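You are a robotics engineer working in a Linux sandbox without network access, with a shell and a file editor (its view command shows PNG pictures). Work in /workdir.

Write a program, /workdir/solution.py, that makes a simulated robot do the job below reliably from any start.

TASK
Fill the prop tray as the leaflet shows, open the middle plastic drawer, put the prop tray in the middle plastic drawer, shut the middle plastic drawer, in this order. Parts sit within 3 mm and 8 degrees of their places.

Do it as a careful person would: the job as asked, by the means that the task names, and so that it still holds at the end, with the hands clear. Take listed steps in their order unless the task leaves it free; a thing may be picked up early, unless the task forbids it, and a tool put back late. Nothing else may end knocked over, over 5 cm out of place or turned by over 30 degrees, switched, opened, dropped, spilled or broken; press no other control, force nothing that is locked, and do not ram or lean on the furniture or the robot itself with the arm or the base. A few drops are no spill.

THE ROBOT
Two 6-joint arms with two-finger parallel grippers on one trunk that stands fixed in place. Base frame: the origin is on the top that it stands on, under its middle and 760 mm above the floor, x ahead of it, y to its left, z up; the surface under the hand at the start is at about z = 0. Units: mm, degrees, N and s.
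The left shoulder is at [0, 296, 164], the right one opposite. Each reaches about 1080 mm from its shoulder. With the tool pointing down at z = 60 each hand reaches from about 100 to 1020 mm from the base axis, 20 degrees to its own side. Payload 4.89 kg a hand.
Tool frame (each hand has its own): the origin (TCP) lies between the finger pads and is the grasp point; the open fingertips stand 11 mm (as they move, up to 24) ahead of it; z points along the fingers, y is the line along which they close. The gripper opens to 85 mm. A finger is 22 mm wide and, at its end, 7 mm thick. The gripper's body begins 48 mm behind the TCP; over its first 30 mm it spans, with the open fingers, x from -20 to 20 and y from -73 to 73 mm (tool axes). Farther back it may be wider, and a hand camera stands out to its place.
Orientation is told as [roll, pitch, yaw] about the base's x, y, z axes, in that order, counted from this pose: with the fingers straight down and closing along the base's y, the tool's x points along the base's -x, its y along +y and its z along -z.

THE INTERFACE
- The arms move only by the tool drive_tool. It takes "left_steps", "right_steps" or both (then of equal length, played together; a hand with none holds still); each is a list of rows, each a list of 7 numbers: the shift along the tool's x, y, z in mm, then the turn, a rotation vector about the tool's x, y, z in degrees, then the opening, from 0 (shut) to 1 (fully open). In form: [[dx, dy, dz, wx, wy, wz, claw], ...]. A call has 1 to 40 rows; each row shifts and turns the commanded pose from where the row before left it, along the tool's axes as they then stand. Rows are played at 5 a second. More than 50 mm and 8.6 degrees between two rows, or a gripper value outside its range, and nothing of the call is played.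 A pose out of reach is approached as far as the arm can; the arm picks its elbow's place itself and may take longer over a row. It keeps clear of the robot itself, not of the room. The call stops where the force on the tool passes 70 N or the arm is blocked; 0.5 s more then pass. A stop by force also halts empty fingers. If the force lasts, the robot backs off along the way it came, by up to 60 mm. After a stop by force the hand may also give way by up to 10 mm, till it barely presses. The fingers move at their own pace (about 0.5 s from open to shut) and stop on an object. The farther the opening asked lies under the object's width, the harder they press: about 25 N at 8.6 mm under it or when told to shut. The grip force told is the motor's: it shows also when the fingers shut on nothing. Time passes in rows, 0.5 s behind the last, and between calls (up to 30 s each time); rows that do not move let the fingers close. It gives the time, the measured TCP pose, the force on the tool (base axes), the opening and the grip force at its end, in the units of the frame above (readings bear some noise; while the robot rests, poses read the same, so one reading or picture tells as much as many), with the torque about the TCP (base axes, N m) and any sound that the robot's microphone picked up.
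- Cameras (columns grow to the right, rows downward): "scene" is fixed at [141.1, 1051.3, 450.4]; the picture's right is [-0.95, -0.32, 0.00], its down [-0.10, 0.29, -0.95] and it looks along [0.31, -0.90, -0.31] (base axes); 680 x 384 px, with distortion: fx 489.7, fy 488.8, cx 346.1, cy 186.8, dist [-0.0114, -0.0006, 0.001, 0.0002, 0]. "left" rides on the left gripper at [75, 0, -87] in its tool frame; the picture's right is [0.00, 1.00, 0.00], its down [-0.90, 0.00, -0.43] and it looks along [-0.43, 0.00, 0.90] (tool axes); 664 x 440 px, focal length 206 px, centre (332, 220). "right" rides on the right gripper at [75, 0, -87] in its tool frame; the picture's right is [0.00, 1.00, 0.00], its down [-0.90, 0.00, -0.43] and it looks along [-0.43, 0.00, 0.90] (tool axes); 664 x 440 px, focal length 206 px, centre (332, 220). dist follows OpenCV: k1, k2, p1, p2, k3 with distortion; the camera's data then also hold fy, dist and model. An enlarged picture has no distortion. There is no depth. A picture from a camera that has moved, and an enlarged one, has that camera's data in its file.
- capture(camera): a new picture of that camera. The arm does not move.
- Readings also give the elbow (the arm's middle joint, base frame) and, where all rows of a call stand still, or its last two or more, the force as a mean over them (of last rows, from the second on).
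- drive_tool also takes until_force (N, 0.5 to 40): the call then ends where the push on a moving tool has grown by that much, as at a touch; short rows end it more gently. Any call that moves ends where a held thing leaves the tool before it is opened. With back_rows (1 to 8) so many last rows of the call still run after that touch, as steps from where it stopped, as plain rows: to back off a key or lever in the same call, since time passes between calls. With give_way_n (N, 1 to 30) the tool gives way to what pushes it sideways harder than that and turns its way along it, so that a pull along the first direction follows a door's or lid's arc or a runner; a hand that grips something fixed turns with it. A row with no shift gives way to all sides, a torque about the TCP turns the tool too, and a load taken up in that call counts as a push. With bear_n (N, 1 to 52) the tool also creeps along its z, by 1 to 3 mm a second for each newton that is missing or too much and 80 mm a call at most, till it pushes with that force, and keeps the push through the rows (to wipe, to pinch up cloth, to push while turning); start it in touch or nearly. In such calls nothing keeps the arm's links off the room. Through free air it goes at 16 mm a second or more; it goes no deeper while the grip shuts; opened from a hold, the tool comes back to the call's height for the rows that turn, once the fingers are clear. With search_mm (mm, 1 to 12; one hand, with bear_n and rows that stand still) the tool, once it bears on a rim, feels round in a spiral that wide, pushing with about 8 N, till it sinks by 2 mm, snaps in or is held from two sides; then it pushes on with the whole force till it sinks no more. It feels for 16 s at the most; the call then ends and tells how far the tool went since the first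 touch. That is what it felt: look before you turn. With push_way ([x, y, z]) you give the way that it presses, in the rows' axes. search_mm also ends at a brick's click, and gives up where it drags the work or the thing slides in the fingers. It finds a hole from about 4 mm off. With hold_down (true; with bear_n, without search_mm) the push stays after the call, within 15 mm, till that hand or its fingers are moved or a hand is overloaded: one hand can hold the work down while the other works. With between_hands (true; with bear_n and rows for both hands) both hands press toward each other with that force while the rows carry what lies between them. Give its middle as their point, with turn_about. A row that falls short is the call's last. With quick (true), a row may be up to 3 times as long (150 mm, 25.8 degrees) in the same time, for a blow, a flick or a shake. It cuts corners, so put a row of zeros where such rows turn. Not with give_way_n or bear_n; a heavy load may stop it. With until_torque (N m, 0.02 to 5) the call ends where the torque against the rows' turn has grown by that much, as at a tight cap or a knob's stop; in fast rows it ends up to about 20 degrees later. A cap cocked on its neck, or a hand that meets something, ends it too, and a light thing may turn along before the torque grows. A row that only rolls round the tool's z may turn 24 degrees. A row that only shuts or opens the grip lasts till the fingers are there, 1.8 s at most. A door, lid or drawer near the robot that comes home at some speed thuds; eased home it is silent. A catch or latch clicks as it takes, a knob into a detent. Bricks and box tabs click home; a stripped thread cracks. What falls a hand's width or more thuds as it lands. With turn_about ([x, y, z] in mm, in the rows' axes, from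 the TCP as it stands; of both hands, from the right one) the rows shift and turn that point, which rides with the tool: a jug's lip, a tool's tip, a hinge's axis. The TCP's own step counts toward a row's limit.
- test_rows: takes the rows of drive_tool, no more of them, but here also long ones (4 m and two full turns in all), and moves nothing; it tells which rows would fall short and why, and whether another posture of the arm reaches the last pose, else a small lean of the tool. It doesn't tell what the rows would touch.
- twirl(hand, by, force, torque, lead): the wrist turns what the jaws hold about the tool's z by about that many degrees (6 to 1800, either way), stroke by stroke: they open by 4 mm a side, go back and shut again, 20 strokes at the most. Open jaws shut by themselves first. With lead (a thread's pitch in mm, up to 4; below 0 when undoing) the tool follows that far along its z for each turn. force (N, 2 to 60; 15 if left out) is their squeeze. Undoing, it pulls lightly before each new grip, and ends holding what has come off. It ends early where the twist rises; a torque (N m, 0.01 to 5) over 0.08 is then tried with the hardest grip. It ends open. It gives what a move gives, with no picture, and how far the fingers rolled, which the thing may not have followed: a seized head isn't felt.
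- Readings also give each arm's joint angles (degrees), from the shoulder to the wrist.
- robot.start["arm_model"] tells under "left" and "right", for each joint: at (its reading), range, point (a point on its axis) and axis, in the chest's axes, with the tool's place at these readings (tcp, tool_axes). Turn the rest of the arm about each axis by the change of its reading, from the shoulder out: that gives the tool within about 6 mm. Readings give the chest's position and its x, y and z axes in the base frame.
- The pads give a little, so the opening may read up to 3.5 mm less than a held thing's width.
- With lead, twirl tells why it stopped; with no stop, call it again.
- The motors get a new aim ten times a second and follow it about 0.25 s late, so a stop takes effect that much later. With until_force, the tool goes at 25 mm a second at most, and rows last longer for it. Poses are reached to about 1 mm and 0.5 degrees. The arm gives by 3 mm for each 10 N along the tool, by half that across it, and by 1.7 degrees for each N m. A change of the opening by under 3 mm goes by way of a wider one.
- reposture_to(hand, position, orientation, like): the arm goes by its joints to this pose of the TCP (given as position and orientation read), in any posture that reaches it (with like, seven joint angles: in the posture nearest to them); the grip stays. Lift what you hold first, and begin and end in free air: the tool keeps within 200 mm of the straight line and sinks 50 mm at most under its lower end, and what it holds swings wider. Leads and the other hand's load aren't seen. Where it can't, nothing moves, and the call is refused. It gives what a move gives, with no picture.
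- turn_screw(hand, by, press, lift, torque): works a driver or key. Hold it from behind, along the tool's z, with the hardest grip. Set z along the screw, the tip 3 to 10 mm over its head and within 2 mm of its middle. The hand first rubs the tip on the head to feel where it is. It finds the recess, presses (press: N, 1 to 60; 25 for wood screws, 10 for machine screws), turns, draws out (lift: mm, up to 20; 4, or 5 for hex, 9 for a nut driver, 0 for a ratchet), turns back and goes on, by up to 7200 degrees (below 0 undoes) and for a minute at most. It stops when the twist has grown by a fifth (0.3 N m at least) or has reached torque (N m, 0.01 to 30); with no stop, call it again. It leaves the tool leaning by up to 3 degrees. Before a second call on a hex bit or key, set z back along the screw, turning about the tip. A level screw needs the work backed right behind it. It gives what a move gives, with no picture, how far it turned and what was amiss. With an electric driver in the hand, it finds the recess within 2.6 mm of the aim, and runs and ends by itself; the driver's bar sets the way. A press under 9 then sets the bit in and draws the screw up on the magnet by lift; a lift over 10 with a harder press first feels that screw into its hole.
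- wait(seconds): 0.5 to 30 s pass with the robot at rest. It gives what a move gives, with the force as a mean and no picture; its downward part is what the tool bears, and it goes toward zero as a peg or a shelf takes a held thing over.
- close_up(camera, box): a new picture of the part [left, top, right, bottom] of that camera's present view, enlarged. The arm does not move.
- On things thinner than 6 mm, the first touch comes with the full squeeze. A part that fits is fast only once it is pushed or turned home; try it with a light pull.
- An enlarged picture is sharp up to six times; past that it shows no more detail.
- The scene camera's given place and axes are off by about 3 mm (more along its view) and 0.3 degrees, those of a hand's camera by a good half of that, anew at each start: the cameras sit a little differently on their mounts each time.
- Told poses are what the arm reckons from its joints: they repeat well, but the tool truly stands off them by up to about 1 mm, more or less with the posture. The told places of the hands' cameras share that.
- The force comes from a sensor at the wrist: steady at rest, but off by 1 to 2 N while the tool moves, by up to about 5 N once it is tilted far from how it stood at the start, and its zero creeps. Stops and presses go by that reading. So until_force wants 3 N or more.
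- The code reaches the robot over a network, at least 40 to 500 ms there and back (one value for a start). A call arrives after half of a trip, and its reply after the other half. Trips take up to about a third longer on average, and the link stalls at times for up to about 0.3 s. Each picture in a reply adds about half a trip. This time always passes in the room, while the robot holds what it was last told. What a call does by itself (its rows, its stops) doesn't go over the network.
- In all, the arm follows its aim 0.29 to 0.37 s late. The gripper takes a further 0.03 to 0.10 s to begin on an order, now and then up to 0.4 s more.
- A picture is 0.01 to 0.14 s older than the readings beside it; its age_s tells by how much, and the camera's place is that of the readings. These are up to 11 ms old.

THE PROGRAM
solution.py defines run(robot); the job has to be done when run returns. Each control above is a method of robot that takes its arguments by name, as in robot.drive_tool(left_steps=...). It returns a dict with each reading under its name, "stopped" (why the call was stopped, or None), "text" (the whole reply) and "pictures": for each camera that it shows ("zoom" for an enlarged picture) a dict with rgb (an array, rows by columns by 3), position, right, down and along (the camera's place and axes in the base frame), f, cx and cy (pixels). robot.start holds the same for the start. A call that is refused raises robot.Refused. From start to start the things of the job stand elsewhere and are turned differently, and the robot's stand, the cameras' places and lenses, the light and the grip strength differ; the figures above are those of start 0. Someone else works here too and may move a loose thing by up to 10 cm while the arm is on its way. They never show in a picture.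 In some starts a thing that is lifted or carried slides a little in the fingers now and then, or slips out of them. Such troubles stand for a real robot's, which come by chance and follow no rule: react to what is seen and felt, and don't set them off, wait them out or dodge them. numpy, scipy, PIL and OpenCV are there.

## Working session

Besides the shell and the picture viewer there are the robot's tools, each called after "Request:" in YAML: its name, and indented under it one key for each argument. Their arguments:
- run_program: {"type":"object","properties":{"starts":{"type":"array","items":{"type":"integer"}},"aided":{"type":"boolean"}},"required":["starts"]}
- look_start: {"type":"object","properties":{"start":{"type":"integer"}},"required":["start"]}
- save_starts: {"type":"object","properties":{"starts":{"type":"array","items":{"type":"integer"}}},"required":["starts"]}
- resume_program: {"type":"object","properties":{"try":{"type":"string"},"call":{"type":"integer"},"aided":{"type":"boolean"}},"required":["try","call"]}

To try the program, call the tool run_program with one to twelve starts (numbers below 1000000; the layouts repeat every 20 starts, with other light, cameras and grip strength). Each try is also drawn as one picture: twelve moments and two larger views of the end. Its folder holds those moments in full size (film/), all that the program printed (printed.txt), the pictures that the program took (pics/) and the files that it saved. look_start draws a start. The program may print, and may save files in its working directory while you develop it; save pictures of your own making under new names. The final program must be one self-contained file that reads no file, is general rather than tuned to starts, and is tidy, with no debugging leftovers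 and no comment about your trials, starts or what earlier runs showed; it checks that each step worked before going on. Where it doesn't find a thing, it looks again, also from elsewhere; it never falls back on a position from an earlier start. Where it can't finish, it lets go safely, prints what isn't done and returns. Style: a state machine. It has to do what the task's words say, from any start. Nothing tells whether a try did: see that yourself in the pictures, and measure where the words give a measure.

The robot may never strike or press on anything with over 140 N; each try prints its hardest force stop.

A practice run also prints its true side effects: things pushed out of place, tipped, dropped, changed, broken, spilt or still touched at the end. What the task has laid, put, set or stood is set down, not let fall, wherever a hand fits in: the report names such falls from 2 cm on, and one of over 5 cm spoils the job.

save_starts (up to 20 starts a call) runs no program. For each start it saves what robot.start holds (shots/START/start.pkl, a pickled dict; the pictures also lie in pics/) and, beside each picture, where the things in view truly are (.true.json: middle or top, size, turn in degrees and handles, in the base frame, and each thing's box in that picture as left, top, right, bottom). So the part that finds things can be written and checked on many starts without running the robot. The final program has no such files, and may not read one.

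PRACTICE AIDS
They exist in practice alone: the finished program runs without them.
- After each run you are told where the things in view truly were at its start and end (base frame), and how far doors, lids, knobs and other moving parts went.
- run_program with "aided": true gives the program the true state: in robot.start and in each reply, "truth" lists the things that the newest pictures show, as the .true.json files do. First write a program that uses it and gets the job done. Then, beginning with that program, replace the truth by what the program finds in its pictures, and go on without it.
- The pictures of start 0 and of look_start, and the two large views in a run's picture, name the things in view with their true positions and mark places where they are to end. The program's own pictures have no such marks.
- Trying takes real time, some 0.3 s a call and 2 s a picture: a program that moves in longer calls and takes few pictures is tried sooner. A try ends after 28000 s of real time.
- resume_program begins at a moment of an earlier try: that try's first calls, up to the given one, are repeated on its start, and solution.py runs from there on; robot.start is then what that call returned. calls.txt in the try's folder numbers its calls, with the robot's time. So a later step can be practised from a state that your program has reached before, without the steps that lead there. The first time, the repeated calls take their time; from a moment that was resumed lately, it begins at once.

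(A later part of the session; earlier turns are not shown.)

```bash
cd /workdir && sed -n 1,340p src/50_job.py
```

```text
# ---------------------------------------------------------------- the job

@dataclass(frozen=True, eq=False)
class Place:
    """Where the leaflet has a part, in the tray's frame."""
    kind: Kind
    x: float
    y: float

    @property
    def pose(self):
        return shift(self.x, self.y, TRAY_FLOOR + self.kind.size[2] / 2)


LEAFLET = (Place(LONG, -41, 28.8), Place(LONG, -41, -28.8),
           Place(SHORT, 64, -28.8),
           Place(EGGPLANT, -41, 0), Place(PEPPER, -41, 57.6), Place(CARROT, -41, -57.6),
           Place(BAR, 64, 0), Place(POD, 64, 57.6), Place(LEMON, 64, -57.6))

CELL_WIDTH = 54.6                                          # between two dividers
TRAVEL = 205.0                                             # how far the drawer is pulled out
PULL_POINT = shift(-2, 0, 185.7)                           # in the cabinet's frame, with the drawer shut
PUSH_POINT = shift(-5, 0, 179)                             # likewise
TRAY_STOWED = shift(116, 0, 122)                           # likewise
TRAY_TAB = shift(23, 0, 30)                                # where the fingertips end when they hold the tray

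REST = {"left": flat(380, 430, 0, 400) @ DOWN, "right": flat(400, -380, 0, 400) @ DOWN}
LOOKOUTS = (((340, 240, 0), (560, 215, 0)),  # rounds of x, y to the hand's own side, and twist
            ((420, 130, -45), (620, 300, 40)),
            ((400, 420, 45), (660, 110, -70)))
PATIENCE = 8  # troubles in a row that are put up with


class State(Enum):
    SURVEY = auto()
    INSPECT = auto()
    PICK = auto()
    SET_ASIDE = auto()
    PLACE = auto()
    ADJUST = auto()
    OPEN = auto()
    STOW = auto()
    SHUT = auto()
    RECOVER = auto()
    WITHDRAW = auto()
    END = auto()


@dataclass
class Grasp:
    hand: str
    kind: Kind
    thing: np.ndarray  # the thing's pose before it is taken
    tool: np.ndarray   # the tool's pose in the thing's frame
    gap: float         # the fingers' opening on the way in
    direct: bool       # whether the thing can go to its place in this grasp


def bounds(kind, pose, margin):
    return apply(pose, block(*(np.array(kind.size) + 2 * margin)))


def load_balls(kind, pose):
    radius = max(kind.size[1:]) / 2
    reach = max(kind.size[0] / 2 - radius + 5, 0)
    return moved(pose, balls(box(np.linspace(-reach, reach, 5), (0,), (0,)), radius))


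def nearest_turn(kind, pose, like):
    """Of the poses in which a thing looks the same, the one that is turned most like another."""
    return pose @ turn(z=round(yaw_of(inverse(pose) @ like) / kind.period) * kind.period)


def tool_on(kind, spin, slide=0.0, pitch=0.0, roll=0.0):
    """A tool's pose in the frame of the thing that it holds."""
    return (shift(x=kind.grip_x + slide) @ turn(z=spin) @ turn(x=roll) @ turn(y=pitch) @ DOWN
            @ shift(z=-kind.grip_z - tip_reach(kind.width)))


def backed_off(pose, height=100.0):
    """The pose on the tool's own axis from which it comes in."""
    return pose @ shift(z=min((height - pose[2, 3]) / min(pose[2, 2], -0.3), 0))


def finger_skin(gap):
    """Points on the outside of the fingers and their links, in the tool's frame."""
    half, tip = gap / 2, tip_reach(gap)
    side = np.vstack([box((-12, 0, 12), (half + 3, half + 9), (tip,)), box((-11, 11), (half + 15,), (tip - 9, tip - 26)),
                      box((-14, 0, 14), (half + 22, half + 34), (tip - 41,)), box((-12, 12), (half + 40,), (tip - 54,))])
    return np.vstack([side, side * (1, -1, 1)])


class Job:
    def __init__(self, robot):
        self.rig = Rig(robot)
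        self.views, self.surveys = [], 0
        self.cabinet = self.leaflet = self.rack = self.tray = None
        self.drawer_out = 0.0
        self.stock = {}      # kind: poses of the loose parts
        self.spares = []     # poses of the doubles that are left alone
        self.missed = []     # tool poses at which a grasp has failed
        self.filled = {}     # place: how the part lies in it
        self.nudges = dict.fromkeys(LEAFLET, 0)
        self.place = self.grasp = None
        self.hand = "right"
        self.stowed = self.shutting = self.shut = False
        self.troubles = 0

    def run(self):
        steps = {State.SURVEY: self.survey, State.INSPECT: self.inspect, State.PICK: self.pick,
                 State.SET_ASIDE: self.set_aside, State.PLACE: self.put_in_place, State.ADJUST: self.adjust,
                 State.OPEN: self.open_drawer, State.STOW: self.stow, State.SHUT: self.shut_drawer,
                 State.RECOVER: self.recover, State.WITHDRAW: self.withdraw}
        state = State.SURVEY
        while state is not State.END:
            try:
                state = steps[state]()
            except (Trouble, self.rig.robot.Refused) as trouble:
                print(f"{state.name}: {trouble}")
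                self.troubles += 1
                state = State.END if state is State.WITHDRAW else State.RECOVER if self.troubles < 4 else State.WITHDRAW

    # ---- moving about

    def room(self, hand, gap=None, load=NO_LOAD, without=(), other_at=None):
        solids = {name: Solid(points) for name, points in CAMERA_POSTS.items()}
        if self.leaflet is not None:
            solids["leaflet"] = Solid(LEAFLET_STAND, self.leaflet)
        if self.cabinet is not None:
            drawer = self.cabinet @ shift(-self.drawer_out)
            solids.update(cabinet=Solid(CABINET_SHELL, self.cabinet), handle=Solid(HANDLE, drawer),
                          low_handle=Solid(LOW_HANDLE, self.cabinet), top_handle=Solid(TOP_HANDLE, self.cabinet))
            if self.drawer_out > 5:
                solids["drawer"] = Solid(np.vstack([DRAWER_RIM, DRAWER_RIM - 66 * UP]), drawer)
        other = self.rig.pose(OTHER[hand]) if other_at is None else other_at
        posture = self.rig.arms[OTHER[hand]].posture(other)
        other_arm = np.vstack([moved(other, hand_balls(FULL_GAP)), posture[0] if posture else NO_LOAD])
        return Room(self.rig.arms[hand], other_arm, (solid for name, solid in solids.items() if name not in without),
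                    self.rig.gap(hand) if gap is None else gap, load)

    def free_room(self, hand, gap, **options):
        """The room that a hand has once the other one rests."""
        return self.room(hand, gap, other_at=REST[OTHER[hand]], **options)

    def can_bring(self, hand, goal, gap=FULL_GAP):
        return self.free_room(hand, gap).route(self.rig.pose(hand), goal) is not None

    def travel(self, hand, goal, load=NO_LOAD):
        floor = 340.0 if self.cabinet is None or self.leaflet is None else CLUTTER_TOP
        path = self.room(hand, load=load).route(self.rig.aim[hand], goal, floor)
        if path is None:
            raise Trouble(f"no way for the {hand} hand")
        self.expect_free(self.rig.follow(hand, path))

    def park(self, hand):
        if apart(self.rig.pose(hand), REST[hand]) > 10:
            self.travel(hand, REST[hand])

    def bring(self, hand, goal, gap=FULL_GAP):
        """Take an empty hand to a pose, with the other one out of its way."""
        self.park(OTHER[hand])
        self.hand = hand
        if self.rig.opening[hand] != gap:
            self.rig.grip(hand, gap)
        self.travel(hand, goal)

    def hover(self, point, twists):
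        """Bring a hand's camera over a point, with the TCP at that height and the first twist that there is room for."""
        for hand, twist in itertools.product((self.hand, OTHER[self.hand]), twists):
            pose = shift(*point) @ turn(z=twist) @ shift(MOUNT[0, 3]) @ DOWN
            if self.free_room(hand, FULL_GAP).allows([pose]) and self.can_bring(hand, pose):
                return self.bring(hand, pose)
        raise Trouble("no camera can be brought to look")

    @staticmethod
    def expect_free(stopped):
        if stopped:
            raise Trouble(stopped)

    def feel_to(self, goal, step=5.0, force=5.0):
        """Move in a straight line where nothing should be in the way."""
        self.expect_free(self.rig.move(self.hand, goal, step, until_force=force))

    # ---- looking round

    def screens(self):
        blocks = [apply(self.cabinet, box((-8, 60), (side * 78, side * 160), (0, 30))) for side in (-1, 1)]
        return [apply(self.cabinet, CABINET_SHELL), apply(self.leaflet, LEAFLET_STAND), *blocks]

    def survey(self):
        self.views = []
        for hand in sorted(HANDS, key=lambda hand: abs(self.rig.pose(hand)[1, 3])):
            self.park(hand)
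        lookouts = LOOKOUTS[0] + (LOOKOUTS[1 + self.surveys % 2] if self.troubles > 1 else ())
        self.surveys += 1
        for hand, (x, y, twist) in itertools.product(HANDS, lookouts):
            side = 1 if hand == "left" else -1
            self.bring(hand, flat(x, side * y, side * twist, 400) @ DOWN)
            self.views.append(self.rig.look(hand))
        if self.cabinet is None or self.leaflet is None:
            self.cabinet, self.leaflet = find_cabinet(self.views), find_leaflet(self.views)
            if self.cabinet is None or self.leaflet is None:
                raise Trouble("the cabinet or the leaflet is not to be seen")
            self.cabinet = find_cabinet([*self.views, self.look_down_front()])
        self.rack, self.tray = find_rack(self.views), find_tray(self.views, self.tray if self.filled else None)
        if self.rack is None or self.tray is None:
            raise Trouble("the rack or the tray is not to be seen")
        wanted = {place.kind for place in LEAFLET if place not in self.filled}
        screens = [*self.screens(), apply(self.tray, box((-106, 106), (-88, 88), (0, 45)))]
        self.stock = {kind: find_toys(self.views, kind, screens) for kind in wanted if kind not in DIVIDERS}
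        if wanted.intersection(DIVIDERS):
            self.hover(self.rack[:3, 3] + 300 * UP, (0, 45, -45))
            found = find_dividers(self.rig.look(self.hand, apply(self.rack, box((-75, 75), (-70, 70), (0, 35)))), self.rack)
            self.stock.update({kind: [pose for other, pose in found if other is kind] for kind in DIVIDERS})
        return State.INSPECT

    def look_down_front(self):
        self.hover(apply(self.cabinet, (HANDLE[:, 0].min(), 0, 375)),
                   yaw_of(self.cabinet) + np.array([0, 30, -30, 60, -60, 180]))
        return self.rig.look(self.hand)

    def locate_cabinet(self):
        hidden = [apply(self.cabinet, box((-self.drawer_out, 20), (-122, 122), (184,)))] if self.drawer_out > 15 else []
        fit = fit_outline([self.look_down_front()], CABINET_BODY, "white", self.cabinet, reach=25, hidden=hidden)
        print("   cabinet", np.round([*(inverse(self.cabinet) @ fit.pose)[:2, 3], yaw_of(inverse(self.cabinet) @ fit.pose), fit.support], 2))
        if fit.support < 0.45:
            raise Trouble("the cabinet is not made out")
        self.cabinet = fit.pose

    def crowding(self, points, kind, thing):
        """How many of these points no view shows to be in free air."""
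        free = points[:, 2] > CLUTTER_TOP
        known = [(apply(thing, kind.points * 1.1), 0), (apply(self.rack, box((-72, 72), (-66, 66), (0, 33))), 35),
                 (apply(self.tray, box((-109, 109), (-91, 91), (0, 40))), 57)]
        for view in self.views:
            pixels = view.project(points)
            free |= view.sample(view.paint("table") & view.open, pixels) > 0.5
            for hull, top in known:
                polygon = cv2.convexHull(view.project(hull).astype(np.float32))
                free |= (points[:, 2] > top) & [cv2.pointPolygonTest(polygon, tuple(at), False) > 0 for at in pixels]
        return int(np.sum(~free))

    # ---- filling the tray

    def over_tray(self, twist):
        """The tool's pose from which its camera sees the whole rim."""
        return flat(*self.tray[:2, 3], twist, self.tray[2, 3] + 160) @ shift(x=45) @ DOWN

    def tall_toys(self, tray):
        return [apply(tray @ place.pose, 1.1 * place.kind.points)
                for place in (*self.filled, self.place) if place.kind.size[2] > 35]

    def locate_tray(self, hidden=()):
        """Look at the tray from over it, and follow it if it has been moved."""
        for _ in range(3):
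            view = self.rig.look(self.hand, apply(self.tray, box((-115, 115), (-97, 97), (0, 30))))
            fit = fit_tray([view], self.tray, [*hidden, *self.tall_toys(self.tray), apply(self.cabinet, TOP_HANDLE)])
            print("   tray", np.round([*(inverse(self.tray) @ fit.pose)[:2, 3], yaw_of(inverse(self.tray) @ fit.pose), fit.support, fit.seen], 2))
            if fit.support > 0.55:
                self.tray = fit.pose
                return view
            found = find_tray([self.rig.look(self.hand)], self.tray)
            if found is None:
                break
            self.tray = found
            self.travel(self.hand, self.over_tray(lean_and_twist(self.rig.pose(self.hand))[1]))
        raise Trouble("the tray is not where it was")

    def go_over_tray(self):
        twist = yaw_of(self.cabinet) if self.stowed else lean_and_twist(self.rig.pose(self.hand))[1]
        for hand, extra in itertools.product((self.hand, OTHER[self.hand]), (0, 180, 90, -90)):
            if self.can_bring(hand, self.over_tray(twist + extra)):
                return self.bring(hand, self.over_tray(twist + extra))
        raise Trouble("no camera can be brought over the tray")

    def inspect(self):
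        """See how the parts lie in the tray, and choose what to do next."""
        if self.place is not None:
            self.go_over_tray()
            view = self.locate_tray()
            count = len(self.filled)
            for place in {*self.filled, self.place}:
                self.filled.pop(place, None)
                target = self.tray @ place.pose
                if place.kind in DIVIDERS:
                    fit = fit_divider([view], place.kind, target, slack=(0.5, 3, 0, 0, 0, 2))
                else:
                    fit = fit_toy([view], place.kind, target, reach=12,
                                  hidden=[apply(self.tray, TAB_BODY), apply(self.cabinet, TOP_HANDLE)])
                miss = inverse(target) @ fit.pose
                print("   sits", place.kind.name, np.round([*miss[:2, 3], yaw_of(miss), fit.support], 2))
                if fit.support > 0.45 or self.stowed or (place.kind in DIVIDERS and place is not self.place):
                    self.filled[place] = miss
            if len(self.filled) > count:
                self.troubles = 0
        for self.place in LEAFLET:
            if self.place not in self.filled:
                return State.PICK
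            miss, nudges = self.filled[self.place], self.nudges[self.place]
            allowed = 2.6 if self.drawer_out or nudges > 2 else 1.8
            movable = self.place.kind not in DIVIDERS and nudges < 6 and not (
                self.stowed and (inverse(self.cabinet) @ self.tray @ self.place.pose)[0, 3] > -70)
            if movable and (length(miss[:2, 3]) > allowed or abs(yaw_of(miss)) > 2.5 * allowed):
                return State.ADJUST
        return State.SHUT if self.stowed else State.STOW if self.drawer_out > TRAVEL - 10 else State.OPEN

    def grasps(self, kind, thing):
        """Ways to take a thing, each with its cost."""
        spins = range(0, 360, 30) if kind is POD else (0, 180)
        slides = (0, -16, 16) if kind is BAR else (0,)
        leans = [(0, 0)] if kind in DIVIDERS else itertools.product((0, -20, 20, -35, 35, -50, 50), (0, -15, 15, -30, 30))
        gaps = (kind.width + 20, kind.width + 10)
        rooms = {(hand, gap): self.free_room(hand, gap) for hand in HANDS for gap in (*gaps, kind.width, FULL_GAP)}
        target = self.tray @ self.place.pose
        for (pitch, roll), spin, slide, gap in itertools.product(leans, spins, slides, gaps):
            tool = tool_on(kind, spin, slide, pitch, roll)
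            pose = thing @ tool
            crowd = 0 if kind in DIVIDERS else self.crowding(apply(pose, finger_skin(gap)), kind, thing)
            again = sum(apart(pose, old) < 12 and askew(pose, old) < 12 for old in self.missed)
            for hand in HANDS:
                room = rooms[hand, gap]
                if not room.allows([pose], 5, 1) or not rooms[hand, FULL_GAP].allows([backed_off(pose)], 5):
                    continue
                ends = [target @ turn(z=extra) @ tool for extra in range(0, 360, max(kind.period, 30))]
                direct = pitch == roll == 0 and any(
                    rooms[hand, kind.width].allows([end, backed_off(end)], 0) for end in ends)
                cost = (25 * crowd + 100 * (not direct) + 150 * again + abs(pitch) + 2 * abs(roll) + abs(slide) - gap
                        + 2 * max(0, 25 - room.clearance(pose))
                        + abs(length(pose[:2, 3] - room.arm.base[:2]) - 480) / 20 + 8 * (hand != self.hand))
                yield cost + gaps[0], Grasp(hand, kind, thing, tool, gap, direct)

    def sight(self, kind, thing):
        """Where the thing under the hand is now."""
        view = self.rig.look(self.hand, bounds(kind, thing, 20))
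        if kind in DIVIDERS:
            fit = fit_divider([view], kind, thing, reach=6)
            return fit.pose if fit.support > 0.8 else None
        near = [pose for pose in find_toys([view], kind, self.screens()) if apart(pose, thing) < 60]
        fit = fit_toy([view], kind, near[0] if near else thing, hidden=self.screens()[:2])
        return fit.pose if near or fit.support > 0.6 else None
```

```bash
cd /workdir && sed -n 340,680p src/50_job.py; cat dev/wrap.py; cat lg.sh; cat dev/ed.py
```

```text
        return fit.pose if near or fit.support > 0.6 else None

    def choose_grasp(self, kind):
        stock = self.stock.get(kind, [])
        options = []
        for rank, thing in enumerate(stock):
            spare = any(apart(thing, pose) < 30 for pose in self.spares)
            for cost, grasp in self.grasps(kind, thing):
                if grasp.tool[2, 2] > -0.99 and any(option[0] < 100 for option in options):
                    break
                options.append((cost + 15 * rank + 1000 * spare, rank, grasp))
        for cost, rank, grasp in sorted(options, key=lambda option: option[0])[:40]:
            if self.can_bring(grasp.hand, backed_off(grasp.thing @ grasp.tool)):
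                print("   grasp", kind.name, grasp.hand, round(cost), grasp.direct, grasp.gap, np.round(grasp.thing[:3, 3]))
                self.spares += [pose for pose in stock if pose is not grasp.thing]
                stock.pop(rank)
                return grasp
        raise Trouble(f"no {kind.name} is in sight and in reach")

    def pick(self):
        kind, rig = self.place.kind, self.rig
        grasp = self.choose_grasp(kind)
        hand = grasp.hand
        self.bring(hand, backed_off(grasp.thing @ grasp.tool))
        thing = self.sight(kind, grasp.thing)
        if thing is not None:
            thing = nearest_turn(kind, thing, grasp.thing)
            if apart(thing, grasp.thing) > 8 or askew(thing, grasp.thing) > 8:
                self.stock[kind].insert(0, thing)
                return State.PICK
        self.missed.append(grasp.thing @ grasp.tool)
        if thing is None:
            raise Trouble(f"the {kind.name} is not where it was")
        pose = thing @ grasp.tool
        rig.opening[hand] = grasp.gap
        self.expect_free(rig.move(hand, backed_off(pose, 90), 3))
        self.feel_to(pose)
        rig.grip(hand, 0)
        grasp.thing, grasp.tool = thing, inverse(thing) @ rig.pose(hand)
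        if not max(kind.width - 6, 1.5) < rig.gap(hand) < kind.width + 5:
            raise Trouble(f"the fingers did not close on the {kind.name}")
        self.grasp = grasp
        self.missed.pop()
        self.expect_free(rig.move(hand, shift(z=12) @ pose, 6))
        self.expect_free(rig.move(hand, backed_off(shift(z=12) @ pose, 110)))
        return State.PLACE if grasp.direct else State.SET_ASIDE

    def held(self):
        return load_balls(self.grasp.kind, inverse(self.grasp.tool))

    def come_down(self, pose, heights):
        """Go down to a pose in stages: each makes up for what the arm lagged behind in the one before."""
        for height in heights:
            self.feel_to(shift(z=height) @ pose)

    def set_down(self, pose):
        """Lower what is held the last bit, until it rests; ease the grip, let go and draw back."""
        rig, hand = self.rig, self.hand
        if rig.move(hand, shift(z=0.3) @ pose, 1.2, until_force=3):
            rig.move(hand, shift(z=0.8) @ rig.aim[hand])
        print("   set", (rig.pose(hand) - pose)[:3, 3])
        if rig.opening[hand] < rig.gap(hand) - 8:
            rig.grip(hand, rig.gap(hand) - 3.5)
        self.let_go(3.3)

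    def let_go(self, wider):
        rig, hand = self.rig, self.hand
        rig.grip(hand, rig.gap(hand) + wider)
        self.grasp = None
        self.expect_free(rig.move(hand, rig.aim[hand] @ shift(z=-50), 7))

    def set_aside(self):
        """Lay a thing that is held awkwardly on a free spot, from where it can be taken properly."""
        grasp, kind = self.grasp, self.grasp.kind
        table = np.max([view.sample(view.paint("table") & view.open, view.project(GRID)) for view in self.views], axis=0)
        space = ndimage.distance_transform_edt(table > 0.5) * CELL
        room = self.free_room(self.hand, kind.width + 10, load=self.held())
        spots = GRID[::3, ::3][space[::3, ::3] > max(kind.size[0] / 2 + 15, 60)]
        for spot in sorted(spots, key=lambda spot: length(spot - grasp.thing[:3, 3])):
            for extra in (0, 45, -45, 90, -90):
                thing = flat(*spot[:2], yaw_of(grasp.thing) + extra, kind.size[2] / 2)
                pose = thing @ grasp.tool
                proper = [thing @ tool_on(kind, spin) for spin in (0, 180)]
                if room.allows([pose, shift(z=75) @ pose, *proper], 25):
                    self.travel(self.hand, shift(z=75) @ pose, self.held())
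                    self.come_down(pose, (12,))
                    self.set_down(pose)
                    self.stock[kind].insert(0, thing)
                    return State.PICK
        raise Trouble(f"no free spot for the {kind.name}")

    def put_in_place(self):
        grasp, kind, rig, hand = self.grasp, self.grasp.kind, self.rig, self.hand
        room = self.room(hand, load=self.held())
        routes = []
        for extra in range(0, 360, max(kind.period, 30)):
            place = self.place.pose @ turn(z=extra)
            end = self.tray @ place @ grasp.tool
            if abs((place @ grasp.tool)[0, 0]) > 0.95 and room.allows([end, backed_off(end)], 0):
                route = room.route(rig.aim[hand], self.over_tray(lean_and_twist(end)[1]))
                routes += [(len(route), route, place)] if route else []
        if not routes:
            raise Trouble(f"no way to the tray with the {kind.name}")
        _, route, place = min(routes, key=lambda option: option[0])
        self.expect_free(rig.follow(hand, route))
        self.locate_tray([bounds(kind, rig.pose(hand) @ inverse(grasp.tool), 3)])
        self.expect_free(rig.move(hand, shift(z=62) @ self.tray @ place @ grasp.tool))
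        view = rig.look(hand, bounds(kind, rig.pose(hand) @ inverse(grasp.tool), 12))
        thing = view.tool @ inverse(grasp.tool)
        if kind in DIVIDERS:
            fit = fit_outline([view], kind.hulls, "redness", thing, (10, 0.3, 0, 0, 0, 0.3), 5, within=0.6)
        else:
            fit = fit_toy([view], kind, thing, (4, 1, 1, 0, 1, 4))
        print("   held", kind.name, np.round([*(inverse(thing) @ fit.pose)[:3, 3], *rotation_of(inverse(thing) @ fit.pose), fit.support, fit.seen], 2))
        slide = inverse(thing) @ fit.pose if fit.support > 0.6 else np.eye(4)
        if abs(slide[2, 3]) < 3.5:
            along = grasp.tool[:3, 0]
            slide = shift(*along * (along @ slide[:3, 3])) @ turn(z=yaw_of(slide))
        tool = inverse(slide) @ grasp.tool
        if kind in DIVIDERS:
            self.slot_in(self.tray @ place, tool)
        else:
            pose = self.clear_of_dividers(self.tray @ place @ tool, rig.gap(hand) + 3.3)
            self.come_down(pose, (26, 9))
            self.set_down(pose)
        return State.INSPECT

    def clear_of_dividers(self, pose, gap):
        """The pose, raised until the sloping backs of fingers that are so far apart keep off the dividers."""
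        lowest = self.tray[2, 3] + 24.8 - 1.27 * max(0, (CELL_WIDTH - gap) / 2 - 8.2)
        return shift(z=max(0, lowest + tip_reach(self.place.kind.width) - pose[2, 3])) @ pose

    def slot_in(self, target, tool):
        """Dip one end of a divider into its slot, slide it against the wall, level it and push it home."""
        rig, hand = self.rig, self.hand
        way = np.sign(tool[0, 0])
        corner = shift(way * self.grasp.kind.size[0] / 2, 0, -10)
        dip = way * np.degrees(7 / self.grasp.kind.size[0])

        def pose(back, height, lean, aside=0.0):
            return target @ corner @ shift(-way * back, aside, height) @ turn(y=lean) @ inverse(corner) @ tool

        self.come_down(pose(2, 0, dip), (45, 33))
        for aside in (0, 1.3, -1.3):
            self.feel_to(pose(2, 24, dip, aside), force=10)
            if not rig.move(hand, pose(2, 15, dip, aside), 2, until_force=4):
                break
        else:
            raise Trouble("the divider does not find its slot")
        self.expect_free(rig.move(hand, pose(0.7, 14.7, dip, aside), 1))
        self.expect_free(rig.move(hand, pose(-0.5, 14.4, dip, aside), 1))
        self.feel_to(pose(-0.8, 8, dip, aside), 1.5, 5)
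        rig.move(hand, pose(-0.3, -2, 0, aside), 1.2, until_force=6)
        depth = (rig.pose(hand) - pose(0, 0, 0))[2, 3]
        print("   depth", round(depth, 2), aside)
        if depth > 1.5:
            raise Trouble("the divider does not go home")
        self.let_go(10)

    def adjust(self):
        """Take hold of a toy that lies off its place, and shift it there."""
        rig, hand, kind = self.rig, self.hand, self.place.kind
        self.nudges[self.place] += 1
        target, miss = self.tray @ self.place.pose, self.filled[self.place]
        print(f"ADJUST: {kind.name}", np.round([*miss[:2, 3], yaw_of(miss)], 1))
        tools = sorted((tool_on(kind, spin) for spin in (0, 180)), key=lambda tool: askew(target @ tool, rig.pose(hand)))
        gap = kind.width + 6
        tool = next((tool for tool in tools if self.can_bring(hand, shift(z=62) @ target @ tool, gap)), tools[0])
        if kind is BAR:
            top = shift(z=kind.size[2] / 2 + tip_reach(0) - tool[2, 3]) @ tool
            self.drag(target @ miss @ top, target @ top)
            return State.INSPECT
        start = self.clear_of_dividers(target @ miss @ tool, CELL_WIDTH)
        self.bring(hand, shift(z=62) @ start, gap)
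        self.come_down(start, (26, 0))
        rig.grip(hand, kind.width - 5)
        end = at_height(target @ tool, start[2, 3])
        self.expect_free(rig.move(hand, shift(z=4) @ start, 2))
        self.come_down(end, (4,))
        self.set_down(end)
        return State.INSPECT

    def drag(self, start, end):
        """Slide a flat thing along under the shut fingertips, where they cannot get round it."""
        rig, hand = self.rig, self.hand
        self.bring(hand, shift(z=5) @ start @ shift(z=-55), 0)
        self.feel_to(shift(z=5) @ start)
        if not rig.move(hand, shift(z=-4) @ start, 0.6, until_force=3):
            raise Trouble("nothing is felt under the fingertips")
        rig.move(hand, at_height(end, rig.aim[hand][2, 3] - 1), 1)
        self.expect_free(rig.move(hand, shift(z=5) @ end, 2))
        self.expect_free(rig.move(hand, shift(z=5) @ end @ shift(z=-55)))

    # ---- the drawer

    def drawer_tool(self, point, reach, gap, twists):
        """A hand that can go with this point of the drawer all the way, and its pose with the drawer shut."""
        options = []
        for hand in HANDS:
            room = self.free_room(hand, gap, without=("handle", "drawer"))
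            for slope, skew, twist in itertools.product((20, 30, 40, 50), range(-40, 41, 10), twists):
                tool = point @ turn(y=slope) @ turn(z=skew) @ turn(y=-90) @ DOWN @ turn(z=twist) @ shift(z=-reach)
                least = min(room.clearance(self.cabinet @ shift(-out) @ tool @ shift(z=-back))
                            for out, back in ((5, 0), (0, 40), (70, 0), (140, 0), (TRAVEL, 0), (TRAVEL, 40)))
                if least > 4:
                    options.append((2 * slope + abs(skew) - min(least, 20), hand, tool))
        if not options:
            raise Trouble("the drawer is out of reach")
        return min(options, key=lambda option: option[0])[1:]

    def open_drawer(self):
        rig = self.rig
        self.locate_cabinet()
        hand, tool = self.drawer_tool(PULL_POINT, 17, 38, (90, -90))
        start = self.cabinet @ shift(-self.drawer_out) @ tool
        self.bring(hand, start @ shift(z=-40), 38)
        self.feel_to(start)
        rig.grip(hand, 0)
        stopped = "the fingers did not close on the drawer's handle alone"
        if 3 < rig.gap(hand) < 15:
            stopped = rig.glide(hand, [self.cabinet @ shift(-TRAVEL, 0, -0.5) @ tool], 5, until_force=15)
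            self.drawer_out = max(0, -(inverse(self.cabinet) @ rig.pose(hand) @ inverse(tool))[0, 3])
        rig.grip(hand, 38)
        self.expect_free(rig.move(hand, rig.aim[hand] @ shift(z=-40)) or stopped)
        return State.STOW

    def locate_drawer(self):
        """Look into the open drawer.  Returns where it stands."""
        drawer = self.cabinet @ shift(-self.drawer_out)
        self.hover(apply(drawer, (35, 0, 330)), yaw_of(drawer) + np.array([0, 30, -30]))
        fit = fit_outline([self.rig.look(self.hand)], (DRAWER_RIM, HANDLE), "pale", drawer, reach=20,
                          hidden=[apply(self.cabinet, box((-25, 330), (-135, 135), (0, 287)))])
        print("   drawer", np.round([*(inverse(drawer) @ fit.pose)[:2, 3], yaw_of(inverse(drawer) @ fit.pose), fit.support], 2))
        self.drawer_out = -(inverse(self.cabinet) @ fit.pose)[0, 3] if fit.support > 0.5 else self.handle_out()
        if self.drawer_out < TRAVEL - 10 or fit.support <= 0.5:
            raise Trouble("the drawer is not open")
        return fit.pose

    def handle_out(self):
        """How far the middle handle stands out from the others, seen from straight over them."""
        self.locate_cabinet()
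        view = self.rig.look(self.hand, apply(self.cabinet, box((-self.drawer_out - 50, 20), (-60, 60), (176,))))
        outs = np.arange(-10, self.drawer_out + 40, 0.25)
        lines = apply(self.cabinet, box(HANDLE[:, 0].min() - outs, (-4, 0, 4), (176,))).reshape(len(outs), 3, 3)
        plastic = np.median(view.sample(view.paint("pale"), view.project(lines)), axis=1) > 0.5
        print("   handle out", outs[plastic.argmin()])
        return max(0.0, outs[plastic.argmin()])

    def stow(self):
        """Carry the tray into the drawer, if possible with the toys that roll at the front, within reach."""
        rig, drawer = self.rig, self.locate_drawer()
        body = balls(box(np.linspace(-92, 92, 7), np.linspace(-74, 74, 6), (15, 40)), 15)
        for spin, hand in itertools.product((90, -90), (self.hand, OTHER[self.hand])):
            tool = TRAY_TAB @ turn(z=spin) @ DOWN @ shift(z=-tip_reach(6))
            end = drawer @ TRAY_STOWED @ turn(z=-spin)
            above = shift(*-28 * drawer[:2, 0], 85) @ end
            room = self.free_room(hand, 6, load=moved(inverse(tool), body))
            route = room.route(shift(z=20) @ self.tray @ tool, above @ tool)
            if route and self.free_room(hand, 22, without=("drawer",)).allows([self.tray @ tool, end @ tool], 3):
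                break
        else:
            raise Trouble("no hand can take the tray to the drawer")
        self.bring(hand, self.over_tray(lean_and_twist(self.tray @ tool)[1]))
        planned = self.tray
        self.locate_tray()
        if apart(planned, self.tray) > 4 or askew(planned, self.tray) > 2:
            return State.INSPECT
        rig.opening[hand] = 20
        self.expect_free(rig.move(hand, shift(z=40) @ self.tray @ tool, 12))
        self.come_down(self.tray @ tool, (15, 0))
        rig.grip(hand, 0)
        if not 3 < rig.gap(hand) < 10:
            raise Trouble("the fingers did not close on the tray's tab")
        tool = inverse(self.tray) @ rig.pose(hand)
        route = [shift(z=20) @ rig.aim[hand], *route]
        self.expect_free(rig.glide(hand, route, 5))
        carried = rig.pose(hand) @ inverse(tool)
        fit = fit_tray([rig.look(hand)], carried, self.tall_toys(carried), (0.5, 3, 8, 3, 0, 0.5))
        print("   carried", np.round([*(inverse(carried) @ fit.pose)[:3, 3], *rotation_of(inverse(carried) @ fit.pose), fit.support, fit.seen], 2))
        stopped = rig.glide(hand, [shift(z=72) @ end @ tool, shift(z=18) @ end @ tool], 5, until_force=5)
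        if stopped and rig.gap(hand) > 3:
            rig.glide(hand, [shift(z=72) @ end @ tool, *route[::-1]], 5)
            end = self.tray
        rig.move(hand, shift(z=-5) @ end @ tool, 1, until_force=4)
        print("   stowed", spin, (inverse(end @ tool) @ rig.pose(hand))[:3, 3])
        self.tray, self.stowed = end, end is not self.tray
        self.let_go(12)
        self.expect_free(stopped)
        return State.INSPECT

    def shut_drawer(self):
        """Push the drawer home with shut fingers, so slowly that nothing in it rolls."""
        rig = self.rig
        hand, tool = self.drawer_tool(PUSH_POINT, tip_reach(0), 0, (0, 90, -90, 180))
        self.shutting = True
        self.bring(hand, self.cabinet @ shift(-self.drawer_out) @ tool @ shift(z=-40), 0)
        for out, step, force in ((max(self.drawer_out - 8, 14), 2, 8), (14, 4, 8), (-8, 1, 3)):
            stopped = rig.glide(hand, [self.cabinet @ shift(-out) @ tool], step, until_force=force)
            if stopped:
                break
        self.drawer_out = max(0, -(inverse(self.cabinet) @ rig.pose(hand) @ inverse(tool))[0, 3])
        print("   pushed", (inverse(self.cabinet) @ rig.pose(hand) @ inverse(tool))[:3, 3])
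        self.expect_free(rig.move(hand, rig.pose(hand) @ shift(z=-50)))
        self.drawer_out = self.handle_out()
        if self.drawer_out > 2.5:
            raise Trouble("the drawer is not shut")
        self.shut = True
        return State.WITHDRAW

    # ---- when things go wrong, and the end

    def recover(self):
        rig, hand = self.rig, self.hand
        rig.look(hand)
        if self.grasp is not None and rig.gap(hand) > 1.5:
            self.expect_free(rig.move(hand, backed_off(rig.pose(hand), 110), 6))
            return State.SET_ASIDE
        self.grasp = None
        rig.grip(hand, rig.gap(hand) + 4)
        rig.move(hand, backed_off(rig.pose(hand) @ shift(z=-40)))
        rig.look(hand)
        return State.SHUT if self.shutting else State.INSPECT if self.stowed else State.SURVEY

    def withdraw(self):
        for hand in (self.hand, OTHER[self.hand]):
            self.park(hand)
        return State.END


def run(robot):
    Job(robot).run()


# ================= development wrapper
import sys as _sys, pickle as _pickle, traceback as _tb, time as _time
class _Spy:
    def __init__(s, robot):
        s._r = robot; s.start = robot.start; s.Refused = robot.Refused; s.n = 0; s.pics = {}; s.last = robot.start; s.truth = {}
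    def __getattr__(s, name):
        f = getattr(s._r, name)
        def call(**kw):
            r = f(**kw); s.n += 1
            who = '/'.join(x.name for x in _tb.extract_stack()[:-1] if x.name not in ('_run_module_as_main','_run_code','rest','look','run','_run','<module>','follow','move','call'))[-60:]
            if 'left_position' in r: s.last = r
            if name == 'drive_tool':
                for h in HANDS:
                    if h + '_steps' in kw:
                        print(f"#{s.n} {r['time_s']} {who} {h[0]} n{len(kw[h+'_steps'])}", {k: v for k, v in kw.items() if 'steps' not in k} or '', r[h+'_position'], r[h+'_orientation'], 'F', r[h+'_contact_force'], 'T', r[h+'_wrist_torque'], 'gap', r[h+'_finger_gap'], r[h+'_grasp_force'], r['stopped'] or '', *[f'{k}:{v}' for k, v in r.items() if 'sound' in k or 'heard' in k], file=_log)
            for k, p in r.get('pictures', {}).items():
                s.pics[s.n] = dict(p, who=who, hand=kw.get('camera'), gap=s.last.get(kw.get('camera', '') + '_finger_gap'), truth=r.get('truth'), mount=getattr(s.job.rig.mount.get(kw.get('camera')),'pose',None), tray=s.job.tray, cabinet=s.job.cabinet, leaflet=s.job.leaflet, place=s.job.place and LEAFLET.index(s.job.place), tool=s.job.grasp and s.job.grasp.tool)
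                new = [t for t in r.get('truth') or [] if str(t) not in s.truth and 'inside' not in t['name']]
                for t in new: s.truth[str(t)] = 1
                print(f"#{s.n} pic {who}", *[(t['name'], t['centre'], t.get('yaw', t.get('now')), t.get('tilt')) for t in new], file=_log)
            return r
        return call
class _Tee:
    def write(s, t):
        _log.write(t)
        s.buf = getattr(s, 'buf', '') + t
        if s.buf.endswith('\n'):
            if not s.buf.startswith('  '): _out.write(s.buf[:200].rstrip() + '\n')
            s.buf = ''
    def flush(s): pass
def run(robot):
    global _log, _out
    _log = open('log.txt', 'w'); _out = _sys.stdout; _sys.stdout = _Tee()
    np.set_printoptions(precision=2, suppress=True, linewidth=200)
    spy = _Spy(robot); spy.job = Job(spy); t0 = _time.process_time()
    try:
        globals().get('experiment', Job.run)(spy.job)
    except Exception:
        _tb.print_exc(file=_log); _out.write(_tb.format_exc()[-600:])
    print('  cpu', _time.process_time() - t0)
    _sys.stdout = _out; _log.close(); _pickle.dump(spy.pics, open('views.pkl', 'wb'))
#!/bin/sh
sed -e 's/; the commanded pose.*//; s/the force on the tool changed by as much as was asked/FORCE/; s/ T \[[^]]*\]//; s/stopped in row/ROW/; s/ ([a-z]* hand)//; s/{.until_force.: \([0-9.]*\)}/uf\1/; s/, / /g; s/put_in_place/put/; s/[_a-z]*main._run_code.//' /workdir/runs/$1/log.txt | cut -c1-${2:-210}
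import glob
def sub(old,new):
    hits=[f for f in sorted(glob.glob('/workdir/src/*.py')) if old in open(f).read()]
    assert len(hits)==1 and open(hits[0]).read().count(old)==1,(hits,old)
    s=open(hits[0]).read(); open(hits[0],'w').write(s.replace(old,new))
def span(a,b,new):
    hits=[f for f in sorted(glob.glob('/workdir/src/*.py')) if a in open(f).read()]
    assert len(hits)==1 and open(hits[0]).read().count(a)==1,(hits,a)
    s=open(hits[0]).read(); i=s.index(a); j=s.index(b,i+1) if b else len(s); open(hits[0],'w').write(s[:i]+new+s[j:])
```

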